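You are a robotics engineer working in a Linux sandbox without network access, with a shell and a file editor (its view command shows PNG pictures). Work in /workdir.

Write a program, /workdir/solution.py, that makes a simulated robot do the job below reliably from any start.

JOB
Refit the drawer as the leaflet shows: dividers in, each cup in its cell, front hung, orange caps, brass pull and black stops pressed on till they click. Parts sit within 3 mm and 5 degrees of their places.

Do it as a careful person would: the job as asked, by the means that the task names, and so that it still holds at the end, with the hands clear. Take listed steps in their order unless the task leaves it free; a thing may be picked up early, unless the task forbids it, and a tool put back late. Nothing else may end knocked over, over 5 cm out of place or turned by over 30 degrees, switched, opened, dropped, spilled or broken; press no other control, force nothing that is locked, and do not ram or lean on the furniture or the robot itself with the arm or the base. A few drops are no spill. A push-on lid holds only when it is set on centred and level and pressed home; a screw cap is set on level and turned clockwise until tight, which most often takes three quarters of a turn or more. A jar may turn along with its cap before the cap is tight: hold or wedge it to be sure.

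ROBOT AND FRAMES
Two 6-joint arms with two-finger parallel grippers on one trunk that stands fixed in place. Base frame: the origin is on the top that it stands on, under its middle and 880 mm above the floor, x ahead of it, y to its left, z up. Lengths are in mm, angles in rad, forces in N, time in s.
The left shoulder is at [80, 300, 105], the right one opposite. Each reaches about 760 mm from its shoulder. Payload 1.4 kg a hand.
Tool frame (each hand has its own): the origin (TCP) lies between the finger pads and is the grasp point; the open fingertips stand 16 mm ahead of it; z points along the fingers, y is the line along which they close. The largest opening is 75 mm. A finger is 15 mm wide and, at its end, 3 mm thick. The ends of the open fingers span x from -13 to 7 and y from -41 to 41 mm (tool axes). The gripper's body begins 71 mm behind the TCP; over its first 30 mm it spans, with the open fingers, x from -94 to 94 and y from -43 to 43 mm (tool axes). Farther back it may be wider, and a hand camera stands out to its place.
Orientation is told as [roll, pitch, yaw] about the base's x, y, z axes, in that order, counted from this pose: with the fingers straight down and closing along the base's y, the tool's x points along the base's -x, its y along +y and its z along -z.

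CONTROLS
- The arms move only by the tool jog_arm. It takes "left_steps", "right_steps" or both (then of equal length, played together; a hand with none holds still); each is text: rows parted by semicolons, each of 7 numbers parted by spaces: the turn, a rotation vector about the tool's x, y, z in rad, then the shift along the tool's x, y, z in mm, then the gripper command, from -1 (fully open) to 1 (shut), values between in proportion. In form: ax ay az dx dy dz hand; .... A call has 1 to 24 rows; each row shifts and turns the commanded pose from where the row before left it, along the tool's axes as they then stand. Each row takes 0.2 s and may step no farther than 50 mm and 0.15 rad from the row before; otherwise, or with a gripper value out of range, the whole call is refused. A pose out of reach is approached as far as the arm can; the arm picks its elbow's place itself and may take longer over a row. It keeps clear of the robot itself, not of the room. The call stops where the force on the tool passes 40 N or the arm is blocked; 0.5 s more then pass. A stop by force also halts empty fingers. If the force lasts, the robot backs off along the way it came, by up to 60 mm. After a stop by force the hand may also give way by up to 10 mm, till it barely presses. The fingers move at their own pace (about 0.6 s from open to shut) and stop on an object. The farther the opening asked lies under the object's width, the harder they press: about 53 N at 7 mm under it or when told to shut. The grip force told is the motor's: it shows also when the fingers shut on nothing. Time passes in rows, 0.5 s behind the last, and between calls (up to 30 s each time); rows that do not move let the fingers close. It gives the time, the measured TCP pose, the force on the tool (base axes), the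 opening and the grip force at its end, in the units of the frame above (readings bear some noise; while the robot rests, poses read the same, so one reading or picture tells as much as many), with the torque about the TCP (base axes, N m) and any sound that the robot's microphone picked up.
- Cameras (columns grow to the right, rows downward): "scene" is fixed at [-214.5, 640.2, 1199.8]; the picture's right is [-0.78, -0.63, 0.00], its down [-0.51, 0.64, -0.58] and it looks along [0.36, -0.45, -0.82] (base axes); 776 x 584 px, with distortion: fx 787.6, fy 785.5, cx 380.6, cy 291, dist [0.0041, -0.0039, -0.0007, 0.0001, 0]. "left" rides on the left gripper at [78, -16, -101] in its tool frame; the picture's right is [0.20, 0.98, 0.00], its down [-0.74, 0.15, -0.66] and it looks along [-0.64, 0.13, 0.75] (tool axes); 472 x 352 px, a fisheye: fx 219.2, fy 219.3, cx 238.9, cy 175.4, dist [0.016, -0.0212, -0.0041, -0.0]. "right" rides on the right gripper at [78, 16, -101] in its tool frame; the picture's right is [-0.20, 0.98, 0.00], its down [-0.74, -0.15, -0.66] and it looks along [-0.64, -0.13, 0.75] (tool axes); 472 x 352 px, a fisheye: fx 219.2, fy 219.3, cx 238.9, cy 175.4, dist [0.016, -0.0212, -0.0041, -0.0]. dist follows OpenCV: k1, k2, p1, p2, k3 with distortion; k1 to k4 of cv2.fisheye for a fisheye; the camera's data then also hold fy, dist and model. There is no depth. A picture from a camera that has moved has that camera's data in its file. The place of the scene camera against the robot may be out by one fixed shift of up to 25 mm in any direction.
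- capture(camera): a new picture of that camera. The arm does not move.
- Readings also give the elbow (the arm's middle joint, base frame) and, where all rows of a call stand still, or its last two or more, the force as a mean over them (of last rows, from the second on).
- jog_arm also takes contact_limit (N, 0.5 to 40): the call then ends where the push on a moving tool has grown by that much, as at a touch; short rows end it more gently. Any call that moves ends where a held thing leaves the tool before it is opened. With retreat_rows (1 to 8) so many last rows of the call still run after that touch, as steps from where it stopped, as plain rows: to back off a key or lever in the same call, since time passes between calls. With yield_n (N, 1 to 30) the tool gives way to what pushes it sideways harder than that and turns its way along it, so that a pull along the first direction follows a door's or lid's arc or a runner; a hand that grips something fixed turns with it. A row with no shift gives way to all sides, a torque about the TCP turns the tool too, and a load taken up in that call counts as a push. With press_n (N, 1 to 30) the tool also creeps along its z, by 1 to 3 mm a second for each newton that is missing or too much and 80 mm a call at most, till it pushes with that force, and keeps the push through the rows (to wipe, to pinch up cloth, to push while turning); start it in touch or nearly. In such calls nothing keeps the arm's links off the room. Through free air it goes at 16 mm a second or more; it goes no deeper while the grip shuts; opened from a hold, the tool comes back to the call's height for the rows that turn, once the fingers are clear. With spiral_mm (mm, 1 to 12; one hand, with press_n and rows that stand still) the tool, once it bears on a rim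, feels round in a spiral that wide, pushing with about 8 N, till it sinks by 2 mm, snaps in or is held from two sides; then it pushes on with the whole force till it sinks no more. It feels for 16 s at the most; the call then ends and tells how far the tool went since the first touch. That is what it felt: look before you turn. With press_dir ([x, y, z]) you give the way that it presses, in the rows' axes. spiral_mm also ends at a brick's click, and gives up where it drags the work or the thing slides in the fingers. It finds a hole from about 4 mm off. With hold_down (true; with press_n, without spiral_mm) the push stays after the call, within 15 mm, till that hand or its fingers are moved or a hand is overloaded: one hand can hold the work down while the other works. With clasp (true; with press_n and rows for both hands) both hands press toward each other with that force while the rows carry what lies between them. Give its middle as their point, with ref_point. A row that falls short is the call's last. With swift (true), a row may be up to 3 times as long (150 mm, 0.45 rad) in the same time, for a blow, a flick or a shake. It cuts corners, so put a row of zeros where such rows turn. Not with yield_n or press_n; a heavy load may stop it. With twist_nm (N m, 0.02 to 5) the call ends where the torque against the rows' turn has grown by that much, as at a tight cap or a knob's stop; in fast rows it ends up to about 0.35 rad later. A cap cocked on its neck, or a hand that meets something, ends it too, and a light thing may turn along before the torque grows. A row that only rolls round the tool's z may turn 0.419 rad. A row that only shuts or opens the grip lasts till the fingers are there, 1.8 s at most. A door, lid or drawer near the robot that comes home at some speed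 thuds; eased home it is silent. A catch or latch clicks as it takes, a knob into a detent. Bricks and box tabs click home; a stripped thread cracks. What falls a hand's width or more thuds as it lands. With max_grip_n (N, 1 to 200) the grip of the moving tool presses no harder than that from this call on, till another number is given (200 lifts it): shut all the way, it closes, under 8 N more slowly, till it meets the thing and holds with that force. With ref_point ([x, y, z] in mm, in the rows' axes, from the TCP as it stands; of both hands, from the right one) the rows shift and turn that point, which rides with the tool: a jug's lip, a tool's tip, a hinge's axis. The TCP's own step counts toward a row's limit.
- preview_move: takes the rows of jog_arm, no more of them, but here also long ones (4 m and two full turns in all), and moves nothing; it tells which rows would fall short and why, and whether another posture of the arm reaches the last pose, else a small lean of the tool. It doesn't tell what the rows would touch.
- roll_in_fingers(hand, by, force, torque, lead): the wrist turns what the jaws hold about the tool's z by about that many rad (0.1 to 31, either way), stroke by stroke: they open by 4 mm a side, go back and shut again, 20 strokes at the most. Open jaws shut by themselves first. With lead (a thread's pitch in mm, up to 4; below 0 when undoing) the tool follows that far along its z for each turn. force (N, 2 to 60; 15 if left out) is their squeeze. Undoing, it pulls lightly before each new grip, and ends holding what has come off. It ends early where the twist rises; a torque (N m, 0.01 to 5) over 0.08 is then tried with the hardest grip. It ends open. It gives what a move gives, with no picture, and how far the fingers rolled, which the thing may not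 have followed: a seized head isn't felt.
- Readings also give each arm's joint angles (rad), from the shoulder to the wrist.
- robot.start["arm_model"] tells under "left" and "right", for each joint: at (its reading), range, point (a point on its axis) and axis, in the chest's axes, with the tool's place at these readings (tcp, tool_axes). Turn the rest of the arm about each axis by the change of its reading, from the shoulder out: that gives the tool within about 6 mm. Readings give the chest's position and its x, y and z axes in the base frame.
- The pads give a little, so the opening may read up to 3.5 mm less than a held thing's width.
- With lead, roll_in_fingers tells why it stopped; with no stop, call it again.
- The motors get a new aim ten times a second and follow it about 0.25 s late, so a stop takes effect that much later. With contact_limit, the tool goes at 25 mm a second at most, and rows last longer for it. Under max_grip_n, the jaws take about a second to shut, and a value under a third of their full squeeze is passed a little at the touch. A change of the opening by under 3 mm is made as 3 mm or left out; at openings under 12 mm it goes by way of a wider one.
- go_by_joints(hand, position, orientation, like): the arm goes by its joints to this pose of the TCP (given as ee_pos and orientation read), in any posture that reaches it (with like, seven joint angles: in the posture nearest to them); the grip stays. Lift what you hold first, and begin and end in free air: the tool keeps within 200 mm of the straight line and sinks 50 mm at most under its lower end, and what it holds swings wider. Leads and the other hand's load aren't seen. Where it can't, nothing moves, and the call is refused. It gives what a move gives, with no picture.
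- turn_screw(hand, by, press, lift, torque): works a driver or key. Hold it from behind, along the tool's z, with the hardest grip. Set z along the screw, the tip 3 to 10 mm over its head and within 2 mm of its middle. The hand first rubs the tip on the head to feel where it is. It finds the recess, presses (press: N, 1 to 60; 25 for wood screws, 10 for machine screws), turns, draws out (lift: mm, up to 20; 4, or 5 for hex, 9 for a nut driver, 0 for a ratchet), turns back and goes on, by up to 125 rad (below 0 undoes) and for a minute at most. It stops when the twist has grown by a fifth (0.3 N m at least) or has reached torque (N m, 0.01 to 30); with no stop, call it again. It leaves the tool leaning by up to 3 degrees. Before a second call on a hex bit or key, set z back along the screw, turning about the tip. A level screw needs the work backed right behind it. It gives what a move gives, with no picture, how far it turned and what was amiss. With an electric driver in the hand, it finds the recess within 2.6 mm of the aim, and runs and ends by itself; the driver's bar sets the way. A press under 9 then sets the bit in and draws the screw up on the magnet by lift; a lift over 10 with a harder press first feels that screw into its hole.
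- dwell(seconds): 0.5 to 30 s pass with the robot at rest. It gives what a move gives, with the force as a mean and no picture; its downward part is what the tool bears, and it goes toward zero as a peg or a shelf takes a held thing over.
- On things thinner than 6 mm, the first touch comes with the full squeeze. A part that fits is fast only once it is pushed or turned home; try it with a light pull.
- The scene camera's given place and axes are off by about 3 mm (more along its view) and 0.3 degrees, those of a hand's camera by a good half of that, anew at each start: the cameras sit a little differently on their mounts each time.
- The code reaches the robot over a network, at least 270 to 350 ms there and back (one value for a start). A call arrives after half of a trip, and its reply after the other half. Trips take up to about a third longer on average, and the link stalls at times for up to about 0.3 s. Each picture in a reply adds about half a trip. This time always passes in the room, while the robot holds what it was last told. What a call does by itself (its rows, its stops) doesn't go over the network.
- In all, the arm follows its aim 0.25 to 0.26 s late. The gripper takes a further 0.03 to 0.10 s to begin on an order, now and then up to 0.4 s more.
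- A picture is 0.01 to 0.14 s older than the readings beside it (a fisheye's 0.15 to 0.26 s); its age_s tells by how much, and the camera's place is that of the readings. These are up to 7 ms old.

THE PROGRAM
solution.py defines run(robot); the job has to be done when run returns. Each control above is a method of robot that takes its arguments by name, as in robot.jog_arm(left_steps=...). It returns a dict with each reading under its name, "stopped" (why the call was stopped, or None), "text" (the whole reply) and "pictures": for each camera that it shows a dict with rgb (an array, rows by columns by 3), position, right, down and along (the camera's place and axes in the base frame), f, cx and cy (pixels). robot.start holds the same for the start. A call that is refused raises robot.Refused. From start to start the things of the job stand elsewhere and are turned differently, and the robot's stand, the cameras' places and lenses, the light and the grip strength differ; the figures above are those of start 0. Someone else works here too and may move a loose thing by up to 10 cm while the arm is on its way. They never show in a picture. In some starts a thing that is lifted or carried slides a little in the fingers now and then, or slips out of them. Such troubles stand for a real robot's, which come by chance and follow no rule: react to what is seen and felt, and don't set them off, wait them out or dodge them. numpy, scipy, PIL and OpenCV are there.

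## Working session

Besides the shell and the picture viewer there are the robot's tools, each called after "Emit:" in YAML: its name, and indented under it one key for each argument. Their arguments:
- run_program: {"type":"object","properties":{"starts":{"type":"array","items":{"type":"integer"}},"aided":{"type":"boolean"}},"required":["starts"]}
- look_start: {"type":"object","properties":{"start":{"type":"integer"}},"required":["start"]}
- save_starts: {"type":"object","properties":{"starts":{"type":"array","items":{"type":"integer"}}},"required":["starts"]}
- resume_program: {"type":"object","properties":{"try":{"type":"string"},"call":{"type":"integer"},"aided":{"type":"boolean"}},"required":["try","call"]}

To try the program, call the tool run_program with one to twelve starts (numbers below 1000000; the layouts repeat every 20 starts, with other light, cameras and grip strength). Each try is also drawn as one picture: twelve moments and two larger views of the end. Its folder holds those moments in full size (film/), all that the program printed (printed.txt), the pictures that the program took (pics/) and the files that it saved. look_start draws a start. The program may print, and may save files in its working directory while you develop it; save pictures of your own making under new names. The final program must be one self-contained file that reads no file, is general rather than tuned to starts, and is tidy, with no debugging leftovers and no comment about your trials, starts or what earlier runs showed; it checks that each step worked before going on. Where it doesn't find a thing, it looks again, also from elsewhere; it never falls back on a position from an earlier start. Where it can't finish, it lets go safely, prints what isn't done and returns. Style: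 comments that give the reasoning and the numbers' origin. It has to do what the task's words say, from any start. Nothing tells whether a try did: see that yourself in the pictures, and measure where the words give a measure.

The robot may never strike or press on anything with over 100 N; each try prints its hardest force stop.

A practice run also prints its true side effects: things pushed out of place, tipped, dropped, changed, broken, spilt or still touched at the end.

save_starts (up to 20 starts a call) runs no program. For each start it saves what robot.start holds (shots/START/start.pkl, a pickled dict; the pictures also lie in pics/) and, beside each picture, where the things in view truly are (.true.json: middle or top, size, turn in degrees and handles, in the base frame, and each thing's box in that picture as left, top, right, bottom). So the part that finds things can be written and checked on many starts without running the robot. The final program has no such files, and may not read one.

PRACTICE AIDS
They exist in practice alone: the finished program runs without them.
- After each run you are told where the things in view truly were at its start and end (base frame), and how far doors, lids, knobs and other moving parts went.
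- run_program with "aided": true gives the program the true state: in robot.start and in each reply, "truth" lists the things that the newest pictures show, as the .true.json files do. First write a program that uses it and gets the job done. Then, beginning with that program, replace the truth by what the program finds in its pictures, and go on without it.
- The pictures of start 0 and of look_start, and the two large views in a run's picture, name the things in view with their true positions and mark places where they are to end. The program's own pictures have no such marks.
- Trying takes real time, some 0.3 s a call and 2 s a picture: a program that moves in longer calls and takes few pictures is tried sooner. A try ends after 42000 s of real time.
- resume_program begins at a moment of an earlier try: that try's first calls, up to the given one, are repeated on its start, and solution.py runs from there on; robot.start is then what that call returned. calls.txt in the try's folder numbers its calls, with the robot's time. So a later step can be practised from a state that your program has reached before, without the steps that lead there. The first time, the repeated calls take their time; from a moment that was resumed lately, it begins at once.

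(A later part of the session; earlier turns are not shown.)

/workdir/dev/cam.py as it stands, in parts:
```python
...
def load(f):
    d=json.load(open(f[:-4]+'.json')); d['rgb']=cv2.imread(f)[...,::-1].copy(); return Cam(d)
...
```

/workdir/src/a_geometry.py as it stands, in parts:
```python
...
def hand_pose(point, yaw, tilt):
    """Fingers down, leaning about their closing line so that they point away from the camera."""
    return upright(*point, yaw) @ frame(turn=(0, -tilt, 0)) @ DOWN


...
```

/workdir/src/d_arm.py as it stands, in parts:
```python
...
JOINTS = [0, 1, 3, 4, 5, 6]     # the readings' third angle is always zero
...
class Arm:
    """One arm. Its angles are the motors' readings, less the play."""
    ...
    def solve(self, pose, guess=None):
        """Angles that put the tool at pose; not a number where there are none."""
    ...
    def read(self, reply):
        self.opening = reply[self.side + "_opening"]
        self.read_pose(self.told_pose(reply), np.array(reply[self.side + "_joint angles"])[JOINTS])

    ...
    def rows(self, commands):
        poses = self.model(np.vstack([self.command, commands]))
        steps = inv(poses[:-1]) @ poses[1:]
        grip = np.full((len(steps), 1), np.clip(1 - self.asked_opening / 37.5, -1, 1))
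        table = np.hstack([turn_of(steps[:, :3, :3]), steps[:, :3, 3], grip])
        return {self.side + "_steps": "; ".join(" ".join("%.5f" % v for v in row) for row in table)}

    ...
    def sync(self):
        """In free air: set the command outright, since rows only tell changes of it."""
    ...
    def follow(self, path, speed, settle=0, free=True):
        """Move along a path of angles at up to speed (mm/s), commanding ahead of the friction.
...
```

```bash
cd /workdir && cat > dev/fl2.py <<'E'
import pickle,sys,glob,numpy as np
np.set_printoptions(precision=0,suppress=True,linewidth=220,formatter={'float':lambda v:'%5.1f'%v})
L=pickle.load(open(glob.glob('runs/%s*/log.pkl'%sys.argv[1])[0],'rb'))['log']
pm={}
for e in L:
    if e['k']=='follow':
        m0=pm.get(e['side'],e['m1']); pm[e['side']]=e['m1']
        if int(sys.argv[2])<=e['n']<=int(sys.argv[3]): print('%3d'%e['n'],e['side'][0],'%3d'%e['speed'],'dc',(e['c1']-e['c0'])*1e3,'dm',(e['m1']-m0)*1e3,'c-m',(e['c1']-e['m1'])*1e3)
    if e['k']=='look': pm[e['side']]=e['motors']
E
python3 dev/fl2.py 011 48 165
```

```text
 49 l  25 dc [  5.0   1.2 126.0 -107.3   5.3   4.6] dm [  6.5  -0.5 111.3 -86.6   3.4   0.7] c-m [  6.6  11.9  12.5 -15.4   6.3   8.2]
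 50 l  25 dc [  0.0 -30.6   0.0  -5.0   2.0   2.0] dm [  0.8  -3.3   6.1 -11.3   2.1   5.1] c-m [  5.8 -15.4   6.4  -9.2   6.2   5.1]
 51 l  25 dc [  0.0  -3.1   0.0  22.5   1.8 -16.1] dm [ -0.4   0.8  -1.4   3.9  -0.7  -6.7] c-m [  6.1 -19.3   7.8   9.4   8.6  -4.3]
 52 l  25 dc [  0.0  -3.2   6.3   0.0   1.8   0.0] dm [ -0.5  -1.0   4.6  -2.1  -0.2  -0.7] c-m [  6.6 -21.5   9.5  11.5  10.6  -3.5]
 53 l  25 dc [  0.0  -3.1 -27.4   0.0   1.7   0.0] dm [  0.2  -1.2  -8.6   8.2   5.0  -0.5] c-m [  6.4 -23.5  -9.4   3.4   7.4  -3.1]
 54 l  25 dc [  0.0  37.4   0.0 -17.9 -24.0  13.5] dm [  1.3   2.9  -1.9  -1.4  -5.8   3.2] c-m [  5.2  11.0  -7.5 -13.1 -10.8   7.3]
 55 l  25 dc [  0.0   0.6   0.0   0.0  22.8   1.0] dm [ -0.2   0.6  -0.5  -0.1   3.1   1.7] c-m [  5.4  11.0  -7.0 -13.0   8.9   6.5]
 56 l  25 dc [  0.0   0.0   0.0   0.0   1.3   0.9] dm [  0.3   0.7  -1.4   0.7   0.1   0.3] c-m [  5.1  10.3  -5.6 -13.6  10.1   7.1]
 57 l  25 dc [  0.0   0.0  17.5   0.0   1.4   0.5] dm [ -0.0  -1.7   3.4  -3.0   1.5   4.1] c-m [  5.1  12.0   8.6 -10.6  10.0   3.6]
 60 l  25 dc [-23.6 -34.2  -0.5   0.0 -41.5 -21.6] dm [ -9.9  -4.6   5.1  -1.2 -17.0  -9.6] c-m [ -8.8 -21.5   8.5 -10.6 -14.2  -8.7]
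 61 l  25 dc [ -4.8  36.2   0.0   0.0  -4.8  -4.9] dm [ -6.9   2.7  -1.2   1.6  -8.0  -4.4] c-m [ -6.8  12.0   9.8 -12.2 -11.1  -9.3]
 62 l  25 dc [  0.0   1.5   0.0  24.0  -1.3  -1.9] dm [ -0.0  -1.0   9.0   0.3  -0.3  -3.4] c-m [ -6.8  14.4   0.8  11.5 -12.1  -7.9]
 63 l  25 dc [  0.0   1.1 -18.6   0.0  -1.0  17.5] dm [ -0.4   1.1  -1.7   3.6  -2.2   4.9] c-m [ -6.4  14.4 -16.1   7.9 -11.0   4.7]
 64 l  25 dc [  0.0   2.4  -9.0   0.0   0.0   0.9] dm [ -0.9   2.6 -10.5   4.7  -2.3  -2.3] c-m [ -5.5  14.2 -14.6   3.3  -8.6   7.9]
 65 l  25 dc [  0.0   3.1  -3.7   0.0  22.7   0.0] dm [ -0.3   2.6  -3.3  -2.2   3.4   2.2] c-m [ -5.2  14.8 -14.9   5.5  10.7   5.6]
 68 l  25 dc [  0.0   3.6   0.0  10.5 -25.6 -19.3] dm [  0.4   0.2   0.9   8.6  -2.3  -3.7] c-m [ -5.3  15.5 -12.4   7.4 -12.5 -10.2]
 69 l  25 dc [  0.0   0.7   0.0 -24.5  -0.6  -1.4] dm [ -0.3   1.8  -1.8  -1.6  -0.9  -5.9] c-m [ -5.0  14.4 -10.5 -15.6 -12.2  -5.8]
 70 l  25 dc [  0.0   0.0   0.0  -1.8  -0.6  19.4] dm [ -0.2   0.3  -0.4  -0.3   0.0   8.6] c-m [ -4.8  14.1 -10.1 -17.0 -12.8   5.0]
 71 l  25 dc [  0.0   0.0  -6.3   0.0  -0.8 -16.0] dm [ -0.2   1.9  -6.4  -2.7  -2.0  -5.7] c-m [ -4.6  12.2  -9.9 -14.3 -11.6  -5.3]
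 72 l  25 dc [  0.0 -37.6  25.9   0.0  26.3   0.0] dm [ -0.9  -3.5   8.3  -6.7   5.1   0.6] c-m [ -3.7 -21.9   7.6  -7.6   9.6  -5.8]
 73 l  25 dc [  0.0  -0.9   0.0  24.3 -27.4   0.0] dm [ -0.5  -0.5   0.8   9.1  -7.7  -1.3] c-m [ -3.3 -22.4   6.8   7.6 -10.2  -4.5]
 76 l  14 dc [ 21.3 -15.9  65.7 -89.4  33.8  18.6] dm [ 13.1 -20.3  48.7 -58.0  24.7   7.5] c-m [  5.0 -21.2  30.1 -26.8  -1.2   5.6]
 77 l  25 dc [-20.1  45.9 -105.3 105.9 -23.3   0.0] dm [-10.9  14.4 -64.5  72.1 -16.3  -2.0] c-m [ -4.2  10.3 -10.7   7.0  -8.2   7.6]
 78 l  25 dc [ 19.5 -42.0  51.8 -56.2  23.2   0.0] dm [  9.9  -4.2  25.7 -38.3  11.6   4.9] c-m [  5.4 -27.4  15.4 -11.0   3.4   2.7]
 79 l  25 dc [  0.0  -8.3  12.8   0.0 -20.6 -14.7] dm [  0.4  -8.7  21.8  -3.7  -3.2  -3.2] c-m [  5.0 -27.0   6.3  -7.3 -14.0  -8.7]
 80 l  25 dc [  0.0  -2.3 -22.1   0.0  -2.7  -1.9] dm [  0.0  -1.1  -0.2  -0.6  -2.3  -1.6] c-m [  5.0 -28.3 -15.6  -6.6 -14.4  -9.0]
 81 l  25 dc [  0.0  -1.6  -4.2   0.0  -0.5  -1.6] dm [  0.1  -0.8  -6.7   0.5  -4.2  -1.6] c-m [  4.9 -29.1 -13.0  -7.2 -10.7  -9.1]
 82 l  25 dc [  0.0   0.0   0.0  19.1  21.4   0.0] dm [ -0.3  -3.1  -1.4   3.2   4.6  -1.9] c-m [  5.2 -26.0 -11.6   8.8   6.1  -7.1]
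 83 l  25 dc [  0.0  46.2   0.0   2.5   2.7  18.7] dm [  2.2   1.2   0.5  -0.3   4.4   8.7] c-m [  3.0  19.0 -12.1  11.5   4.4   2.9]
 84 l  25 dc [  0.0   2.3  21.5   0.0   2.4 -17.5] dm [ -0.6   3.1  -0.8   1.4   0.5  -8.0] c-m [  3.5  18.2  10.2  10.1   6.3  -6.6]
 85 l  25 dc [  0.0   0.0   1.7   0.0   2.0  16.5] dm [  0.4   3.3   4.3  -0.3   5.3   4.0] c-m [  3.1  14.9   7.6  10.4   2.9   5.8]
 86 l  25 dc [  0.0 -49.5   0.0 -26.0 -20.4   2.4] dm [ -1.0  -7.7  -0.6  -5.3  -9.0   1.3] c-m [  4.1 -26.9   8.2 -10.3  -8.5   6.9]
 89 l  25 dc [  0.0   0.0   3.3   0.0  16.3 -18.1] dm [ -0.4  -1.1   2.4   0.6   1.3  -2.1] c-m [  4.0 -27.9  13.0 -11.9   6.0 -10.2]
 90 l  25 dc [  0.0   0.0   5.4   0.0   1.5  -1.1] dm [  0.4  -0.4   4.4  -2.6   1.4   0.2] c-m [  3.5 -27.5  13.9  -9.4   6.1 -11.5]
 91 l  25 dc [  0.0  -0.4   2.1   0.0   1.5  -1.1] dm [ -0.9  -0.7   4.0  -0.6  -0.0  -3.3] c-m [  4.4 -27.2  12.0  -8.8   7.7  -9.2]
 92 l  25 dc [  0.0  -0.7 -27.3   0.0   1.6   0.0] dm [  0.9  -1.6   0.5  -1.4   4.4   0.4] c-m [  3.5 -26.3 -15.9  -7.4   4.8  -9.6]
 93 l  25 dc [  0.0   0.0   0.0   0.0 -19.4  -0.5] dm [  0.5  -0.7  -0.5  -0.5  -2.6  -3.1] c-m [  3.0 -25.6 -15.4  -6.8 -11.9  -7.1]
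 94 l  25 dc [  0.0  45.9   0.0   0.0  -2.7  21.0] dm [  0.9   6.1  -2.8   0.8  -3.3   5.9] c-m [  2.1  14.2 -12.6  -7.6 -11.3   8.0]
 95 l  25 dc [  0.0 -46.4  28.1   0.0  21.2   1.5] dm [ -1.0  -2.2   0.1   0.3   2.1  -0.6] c-m [  3.1 -30.0  15.4  -7.9   7.9  10.1]
 96 l  25 dc [  0.0  -3.7   2.5   0.0   1.7   1.5] dm [  1.0  -0.6   0.1   0.1   2.0   2.9] c-m [  2.1 -33.1  17.8  -8.0   7.6   8.6]
 99 l  25 dc [  0.0  -3.4   3.0   0.0   1.1 -22.4] dm [  0.2  -9.0  11.6  -1.2   1.8  -8.7] c-m [  2.9 -28.8  11.3  -6.3   7.3  -6.3]
100 l  25 dc [  0.0  45.3   0.0  -8.6   0.0  20.4] dm [  1.9   3.2   4.6  -2.8   1.9   3.9] c-m [  0.9  13.3   6.7 -12.1   5.4  10.2]
101 l  25 dc [  0.0 -47.6   0.0  -5.9   0.0   1.5] dm [ -0.4  -7.8   2.2 -12.5   0.9   3.8] c-m [  1.3 -26.4   4.5  -5.5   4.5   7.9]
102 l  25 dc [  0.0  42.2   0.0  24.7   0.0 -20.2] dm [  0.1  -0.5   4.8  -0.4   0.0  -2.5] c-m [  1.2  16.3  -0.4  19.5   4.5  -9.8]
103 l  25 dc [  0.0 -44.3   0.0   0.6   0.0  -1.4] dm [ -0.6  -2.9   1.4   8.4  -0.3   0.2] c-m [  1.7 -25.1  -1.7  11.7   4.8 -11.4]
104 l  25 dc [  0.0  45.7 -20.4   0.0   0.0  -1.5] dm [  0.3   7.5  -9.1   4.4  -0.2  -0.2] c-m [  1.4  13.1 -13.1   7.3   4.9 -12.7]
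105 l  25 dc [  0.0   0.0   0.0 -19.0   0.0  -1.5] dm [  0.7   2.3  -4.4  -1.9   1.5  -0.6] c-m [  0.7  10.8  -8.7  -9.9   3.4 -13.6]
106 l  25 dc [  0.0 -38.3  22.2   0.0 -19.1  -1.4] dm [ -1.0  -2.0  -1.0   1.7  -3.2  -5.6] c-m [  1.7 -25.5  14.4 -11.6 -12.5  -9.4]
109 l  25 dc [  0.0  42.1  -0.6   0.0  23.3  28.0] dm [  0.9   1.1   4.2  -1.3   5.0   7.9] c-m [  1.3  14.2  12.0 -10.3   6.5  11.0]
110 l  25 dc [  0.0   0.0   0.0  -1.3 -23.0   3.1] dm [ -1.2   0.5   0.4  -0.1  -4.2   4.5] c-m [  2.5  13.6  11.6 -11.6 -12.3   9.6]
111 l  25 dc [  0.0 -41.3   0.0  -1.7   0.0 -24.9] dm [ -0.2  -2.5   1.0  -0.8  -1.8  -6.6] c-m [  2.7 -25.2  10.6 -12.4 -10.4  -8.7]
112 l  25 dc [  0.0   0.0   0.0  -2.6  22.2  23.6] dm [  0.1  -0.0  -0.3  -0.3   2.3   8.0] c-m [  2.6 -25.2  10.9 -14.6   9.5   7.0]
113 l  25 dc [  0.0   0.0   0.0  -2.6   1.9 -22.9] dm [  0.8  -0.2   0.3  -1.5   4.7  -1.8] c-m [  1.7 -25.0  10.6 -15.8   6.7 -14.2]
114 l  25 dc [  0.0   0.0   0.0  -1.8 -24.1  -2.7] dm [  0.9  -2.0   2.2  -1.8  -2.8  -3.7] c-m [  0.8 -23.0   8.4 -15.7 -14.6 -13.2]
115 l  25 dc [  0.0  39.3   0.0  -2.0  -1.6  -1.7] dm [  1.0   3.4  -0.1  -9.4  -0.7  -4.7] c-m [ -0.2  12.9   8.5  -8.3 -15.5 -10.2]
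116 l  25 dc [  0.0 -41.0   0.0  30.7   0.0  25.2] dm [ -1.3  -1.6   1.0  17.1  -3.6   3.6] c-m [  1.1 -26.5   7.5   5.3 -11.9  11.3]
119 l  14 dc [-18.8  53.0  32.3 -49.6 -16.4 -29.5] dm [-11.4   3.5  30.9 -39.3 -26.8  -8.6] c-m [ -5.5  22.9  10.7  -4.7  -1.1 -11.2]
120 l  25 dc [  0.0   7.2 -112.3  96.3  25.5  -0.9] dm [ -1.2  15.8 -90.4  87.8  17.3  -3.3] c-m [ -4.3  14.4 -11.2   3.8   7.1  -8.8]
121 l  25 dc [ 17.4 -44.5  59.1 -46.7   0.1  25.5] dm [  6.4  -3.2  40.6 -36.3   1.6   8.9] c-m [  6.7 -26.9   7.4  -6.6   5.7   7.7]
122 l  25 dc [  0.0  -1.5 -23.9   0.0 -28.3 -25.9] dm [  3.0  -1.1  -0.9  -0.7  -7.4  -6.4] c-m [  3.7 -27.3 -15.7  -5.8 -15.3 -11.8]
123 l  25 dc [  0.0  -2.4   0.0  -2.5  31.0   0.0] dm [ -0.5  -0.5  -0.6  -0.2   6.0  -2.1] c-m [  4.2 -29.2 -15.1  -8.1   9.7  -9.7]
124 l  25 dc [  0.0  -1.7   0.0  -1.2   4.1  24.5] dm [  0.3   1.1  -3.2   1.3   7.0   3.5] c-m [  3.8 -32.0 -11.9 -10.6   6.8  11.3]
125 l  25 dc [  0.0  -0.8  22.1   0.0 -28.4   2.4] dm [  0.3  -5.4   4.1  -4.1  -7.8   9.9] c-m [  3.5 -27.4   6.1  -6.6 -13.8   3.8]
126 l  25 dc [  0.0  43.4   1.9   0.0  25.9 -26.4] dm [  1.4   7.9  -3.0   1.3   7.0 -14.2] c-m [  2.1   8.1  11.0  -7.9   5.1  -8.4]
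127 l  25 dc [  0.0 -42.0   3.7   0.0   1.2  21.0] dm [ -1.3  -3.6   1.9  -1.5   0.5   2.2] c-m [  3.5 -30.2  12.9  -6.4   5.8  10.5]
128 l  25 dc [  0.0  -3.0   3.0   0.0   0.7   4.2] dm [  0.4  -0.7   1.7   0.4   1.4   0.2] c-m [  3.0 -32.5  14.2  -6.9   5.1  14.5]
129 l  25 dc [  0.0  -2.3   1.3   0.0 -23.0   4.2] dm [ -0.2  -2.0  -0.0   0.9  -6.5   6.7] c-m [  3.3 -32.8  15.6  -7.8 -11.4  12.1]
132 l  25 dc [  0.0   0.0   0.0  18.2  21.6 -24.8] dm [  0.5  -2.3   2.9   0.7   2.8  -3.4] c-m [  2.3 -30.8  13.0  11.8   6.0 -11.9]
133 l  25 dc [  0.0   0.0   4.2   0.0   1.0  -2.3] dm [ -0.0   0.7  -0.4   9.3  -0.2  -6.5] c-m [  2.3 -31.5  17.6   2.5   7.2  -7.7]
134 l  25 dc [  0.0  41.3   0.0 -20.3   1.0  27.3] dm [  0.3   2.5   8.5  -7.2   2.8  13.2] c-m [  2.0   7.3   9.1 -10.7   5.4   6.4]
135 l  25 dc [  0.0   0.0 -35.2   0.0 -21.6 -24.3] dm [ -0.0  -0.1 -10.7  -2.4  -2.9  -8.4] c-m [  2.0   7.4 -15.4  -8.3 -13.2  -9.5]
136 l  25 dc [  0.0   0.0   0.0  23.3  -1.4  -1.8] dm [  1.2  -1.8   2.0   3.5   0.5  -4.3] c-m [  0.8   9.2 -17.4  11.5 -15.1  -6.9]
137 l  25 dc [  0.0 -43.3  36.1   0.0  24.1  21.2] dm [ -0.3  -0.9  -1.1   2.8   3.4  11.2] c-m [  1.1 -33.2  19.8   8.7   5.6   3.1]
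138 l  25 dc [  0.0  42.8   0.0 -24.1   0.0 -18.0] dm [ -0.0  -0.4  10.9 -10.3  -0.2  -1.0] c-m [  1.1   9.9   9.0  -5.1   5.8 -13.9]
139 l  25 dc [  0.0 -46.0 -29.0   0.0   0.0  -3.3] dm [ -0.1  -0.2 -13.5   3.8   2.3  -9.0] c-m [  1.3 -35.8  -6.5  -9.0   3.5  -8.2]
142 l  25 dc [  0.0  -1.9  31.4   0.0   0.0  20.2] dm [  0.5  -4.7   5.8  -0.6   0.2   0.8] c-m [  1.6 -34.6  22.1  -7.5   4.5  10.1]
143 l  25 dc [  0.0  45.7   3.3   0.0   0.0   4.3] dm [  0.3   3.3  11.8  -0.3   1.2   6.4] c-m [  1.3   7.8  13.6  -7.2   3.3   8.0]
144 l  25 dc [  0.0   0.0 -29.7   0.0 -21.5   0.6] dm [ -0.8  -0.4  -2.0   0.8  -9.1   4.2] c-m [  2.2   8.2 -14.1  -8.0  -9.2   4.4]
145 l  25 dc [  0.0   0.0  -7.6   0.0  23.2 -20.8] dm [  1.5   0.6  -7.8   0.5   7.9  -1.2] c-m [  0.7   7.5 -13.8  -8.5   6.0 -15.2]
146 l  25 dc [  0.0   0.0   0.0   0.0   0.8  -3.4] dm [ -1.6  -0.8   1.7  -1.9  -1.7 -13.0] c-m [  2.3   8.4 -15.5  -6.6   8.5  -5.6]
147 l  25 dc [  0.0 -44.8   0.0   0.0   0.8  20.6] dm [  0.8  -2.1  -2.2   0.2   0.1   3.4] c-m [  1.5 -34.3 -13.3  -6.8   9.2  11.5]
148 l  25 dc [  0.0  44.3  28.7   0.0   0.8   6.0] dm [ -0.8   1.9   9.8  -1.7   3.7   7.2] c-m [  2.3   8.2   5.6  -5.1   6.3  10.3]
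149 l  25 dc [  0.0   0.0 -27.9   0.0 -20.2   0.0] dm [  1.9   0.8  -3.0  -0.6  -1.6   6.2] c-m [  0.3   7.4 -19.3  -4.6 -12.4   4.2]
152 l  25 dc [  0.0 -43.7   0.0   0.0  -1.3 -22.4] dm [  0.6  -5.4  -2.6  -0.5   0.3  -3.7] c-m [  0.6 -32.7 -14.4  -4.0 -13.5 -14.7]
153 l  25 dc [  0.0  43.4  24.6   0.0  -1.3  -8.4] dm [ -0.4   4.4  -2.7   2.2  -2.8 -17.4] c-m [  1.0   6.3  12.9  -6.3 -11.9  -5.7]
154 l  25 dc [  0.0 -42.5   6.3   0.0   0.0  28.7] dm [  0.3  -3.8   3.0  -2.4  -1.2  15.3] c-m [  0.7 -32.4  16.1  -3.9 -10.7   7.8]
155 l  25 dc [  0.0   0.0   4.4   0.0  21.5 -20.6] dm [ -0.1  -2.6  10.1  -0.4   4.2  -2.3] c-m [  0.8 -29.9  10.5  -3.5   6.5 -10.5]
156 l  25 dc [  0.0  40.2 -36.0   0.0   0.0  -2.5] dm [  0.5   0.8   0.4  -1.3   0.1   0.5] c-m [  0.3   9.6 -26.0  -2.2   6.4 -13.5]
157 l  25 dc [  0.0   1.6  -4.1   0.0   0.0  -2.5] dm [  0.2   1.0  -2.3   1.2   0.0   0.2] c-m [  0.1  10.1 -27.8  -3.4   6.4 -16.1]
158 l  25 dc [  0.0   1.3  -2.9   0.0   0.7  -2.4] dm [  0.0   2.5  -4.4   2.1   1.6 -10.6] c-m [  0.1   9.0 -26.3  -5.5   5.5  -7.9]
159 l  25 dc [  0.0   0.0   0.0  18.4 -21.9  25.6] dm [  0.6  -0.6  -6.7   1.3  -2.5  15.1] c-m [ -0.5   9.6 -19.6  11.6 -13.8   2.6]
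162 l  14 dc [-17.1   5.8  76.5 -58.7 -10.2 -22.7] dm [-10.1  -1.3  45.5 -47.3 -20.9  -8.2] c-m [ -7.3  14.1  16.1  -1.2  -2.2 -12.6]
163 l  25 dc [ -0.9   7.4 -124.3  99.5  21.7  -0.9] dm [ -2.6   4.0 -88.4  86.4   8.5  -6.6] c-m [ -5.6  17.5 -19.9  11.9  11.0  -6.9]
164 l  25 dc [ 19.6  -3.6  71.0 -49.9   0.1  15.4] dm [  7.5  -0.1  41.5 -27.1   4.9   2.8] c-m [  6.5  14.0   9.6 -10.9   6.2   5.7]
165 l  25 dc [  0.0   4.3   0.0  -6.6   1.1   1.4] dm [  0.1   1.7   0.1  -6.1   0.3   0.9] c-m [  6.4  16.5   9.5 -11.5   6.9   6.2]
```

```bash
cd /workdir && cat > dev/exp6.py <<'E'

import pickle
def run(robot):
    L=[]
    arms=[Arm(robot,'left'),Arm(robot,'right')]
    for a,s in zip(arms,(1,-1)):
        a.sync(); a.follow([a.solve(hand_pose((0,s*230,150),-s*0.8,0.2))],120,settle=2)
        a.q0=a.angles.copy()
    def go(tag,offs):
        offs=np.atleast_2d(offs)*1e-3*np.ones(6)*np.array([1,-1,1,-1,1,1])
        kw={}
        for a in arms: kw.update(a.rows(a.q0+offs))
        r=robot.jog_arm(**kw)
        for a in arms: a.command=a.q0+offs[-1]; a.read(r)
        L.append((tag,offs[-1]*1e3,[(a.motors-a.q0)*1e3 for a in arms],r['clock'],[np.array(r[a.side+'_joint angles'])[JOINTS]-a.q0 for a in arms]))
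    col=lambda v:np.array(v,float)[:,None]
    go('init',col([-30,-60,-60,-60,-40,-20,-10,0,0]))
    for k in range(1,16): go('up',2*k)
    for k in range(3): go('stay',30)
    for k in range(1,28): go('down',30-3*k)
    for rep in range(2):
      for e in (0,0,1,2,3,4,6):
        go('runup slow',col([-30,-60,-60,-50,-40,-30,-20,-10,0,0])+e)
    for e in (0,0,1,2,3,4,6):
        go('runup fast',col([-40,-80,-80,-40,0,0])+e)
    for e in (0,0,1,2,3,4,6):
        go('runup vslow',col([-30,-60,-60]+list(range(-55,1,5))+[0])+e)
    amp=np.array([0.4,1,0.9,0.6,0.55,0.6])
    for e in (0,0,2,4,6,-4,10):
        go('degauss1',col([50*(1-k/12)*(-1)**k for k in range(13)])*amp+e)
    for e in (0,0,2,4,6,-4,10):
        go('degauss2',col([40*(1-(k//2)/8)*(-1)**(k//2) for k in range(17)])*amp+e)
    pickle.dump(L,open('exp.pkl','wb'))
E
cat src/a_geometry.py src/b_kit.py src/c_vision.py src/d_arm.py dev/exp6.py > solution.py; python3 -c "compile(open('solution.py').read(),'s','exec')"
```

```text
(no output)
```

Emit:
run_program:
  starts: [0,1]

```text
start 0: the program ran to its end; ended at 198 s after 92 calls; force stops 0; side effects: none; picture: runs/012_start0/film.png
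truly, at the start (base frame, mm): long divider middle [330.0, 408.0, 34.0], turned 0.0 degrees; long divider middle [330.0, 371.0, 34.0], turned 0.0 degrees; short divider middle [285.0, 334.0, 34.0], turned 0.0 degrees; short divider middle [285.0, 297.0, 34.0], turned 0.0 degrees; short divider middle [285.0, 260.0, 34.0], turned 0.0 degrees; short divider middle [285.0, 223.0, 34.0], turned 0.0 degrees; sage drawer front panel middle [340.0, -393.0, 62.0], turned 0.0 degrees; red insert cup middle [315.0, -309.0, 42.0], turned -90.0 degrees; blue insert cup middle [315.0, -227.0, 42.0], turned -90.0 degrees; yellow insert cup middle [407.0, -244.0, 42.0], turned -90.0 degrees; white insert cup middle [407.0, -326.0, 42.0], turned -90.0 degrees; brass edge pull middle [183.0, -292.0, 30.0], turned -90.0 degrees; locking cap middle [250.0, -213.0, 24.0], turned -90.0 degrees; rubber stop middle [250.0, -306.0, 23.0], turned -90.0 degrees; locking cap middle [250.0, -259.0, 24.0], turned -90.0 degrees; rubber stop middle [193.0, -213.0, 23.0], turned -90.0 degrees
truly, at the end (base frame, mm): long divider middle [330.0, 408.0, 34.0], turned 0.0 degrees; long divider middle [330.0, 371.0, 34.0], turned 0.0 degrees; short divider middle [285.0, 334.0, 34.0], turned 0.0 degrees; short divider middle [285.0, 297.0, 34.0], turned 0.0 degrees; short divider middle [285.0, 260.0, 34.0], turned 0.0 degrees; short divider middle [285.0, 223.0, 34.0], turned 0.0 degrees; sage drawer front panel middle [340.0, -393.0, 62.0], turned 0.0 degrees; red insert cup middle [315.0, -309.0, 42.0], turned -90.0 degrees; blue insert cup middle [315.0, -227.0, 42.0], turned -90.0 degrees; yellow insert cup middle [407.0, -244.0, 42.0], turned -90.0 degrees; white insert cup middle [407.0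, -326.0, 42.0], turned -90.0 degrees; brass edge pull middle [183.0, -292.0, 30.0], turned -90.0 degrees; locking cap middle [250.0, -213.0, 24.0], turned -90.0 degrees; rubber stop middle [250.0, -306.0, 23.0], turned -90.0 degrees; locking cap middle [250.0, -259.0, 24.0], turned -90.0 degrees; rubber stop middle [193.0, -213.0, 23.0], turned -90.0 degrees

start 1: the program ran to its end; ended at 194 s after 92 calls; force stops 0; side effects: none; picture: runs/012_start1/film.png
truly, at the start (base frame, mm): long divider middle [330.0, 408.0, 34.0], turned 0.0 degrees; long divider middle [330.0, 371.0, 34.0], turned 0.0 degrees; short divider middle [285.0, 334.0, 34.0], turned 0.0 degrees; short divider middle [285.0, 297.0, 34.0], turned 0.0 degrees; short divider middle [285.0, 260.0, 34.0], turned 0.0 degrees; short divider middle [285.0, 223.0, 34.0], turned 0.0 degrees; sage drawer front panel middle [340.0, -393.0, 62.0], turned 0.0 degrees; red insert cup middle [315.0, -309.0, 42.0], turned -90.0 degrees; blue insert cup middle [315.0, -227.0, 42.0], turned -90.0 degrees; yellow insert cup middle [407.0, -244.0, 42.0], turned -90.0 degrees; white insert cup middle [407.0, -326.0, 42.0], turned -90.0 degrees; brass edge pull middle [183.0, -292.0, 30.0], turned -90.0 degrees; locking cap middle [250.0, -213.0, 24.0], turned -90.0 degrees; rubber stop middle [250.0, -306.0, 23.0], turned -90.0 degrees; locking cap middle [234.0, -272.0, 24.0], turned -141.0 degrees; drawer work board middle [385.0, 0.0, 31.0], turned -90.0 degrees
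truly, at the end (base frame, mm): long divider middle [330.0, 408.0, 34.0], turned 0.0 degrees; long divider middle [330.0, 371.0, 34.0], turned 0.0 degrees; short divider middle [285.0, 334.0, 34.0], turned 0.0 degrees; short divider middle [285.0, 297.0, 34.0], turned 0.0 degrees; short divider middle [285.0, 260.0, 34.0], turned 0.0 degrees; short divider middle [285.0, 223.0, 34.0], turned 0.0 degrees; sage drawer front panel middle [340.0, -393.0, 62.0], turned 0.0 degrees; red insert cup middle [315.0, -309.0, 42.0], turned -90.0 degrees; blue insert cup middle [315.0, -227.0, 42.0], turned -90.0 degrees; yellow insert cup middle [407.0, -244.0, 42.0], turned -90.0 degrees; white insert cup middle [407.0, -326.0, 42.0], turned -90.0 degrees; brass edge pull middle [183.0, -292.0, 30.0], turned -90.0 degrees; locking cap middle [250.0, -213.0, 24.0], turned -90.0 degrees; rubber stop middle [250.0, -306.0, 23.0], turned -90.0 degrees; locking cap middle [234.0, -272.0, 24.0], turned -141.0 degrees; rubber stop middle [193.0, -213.0, 23.0], turned -90.0 degrees
```

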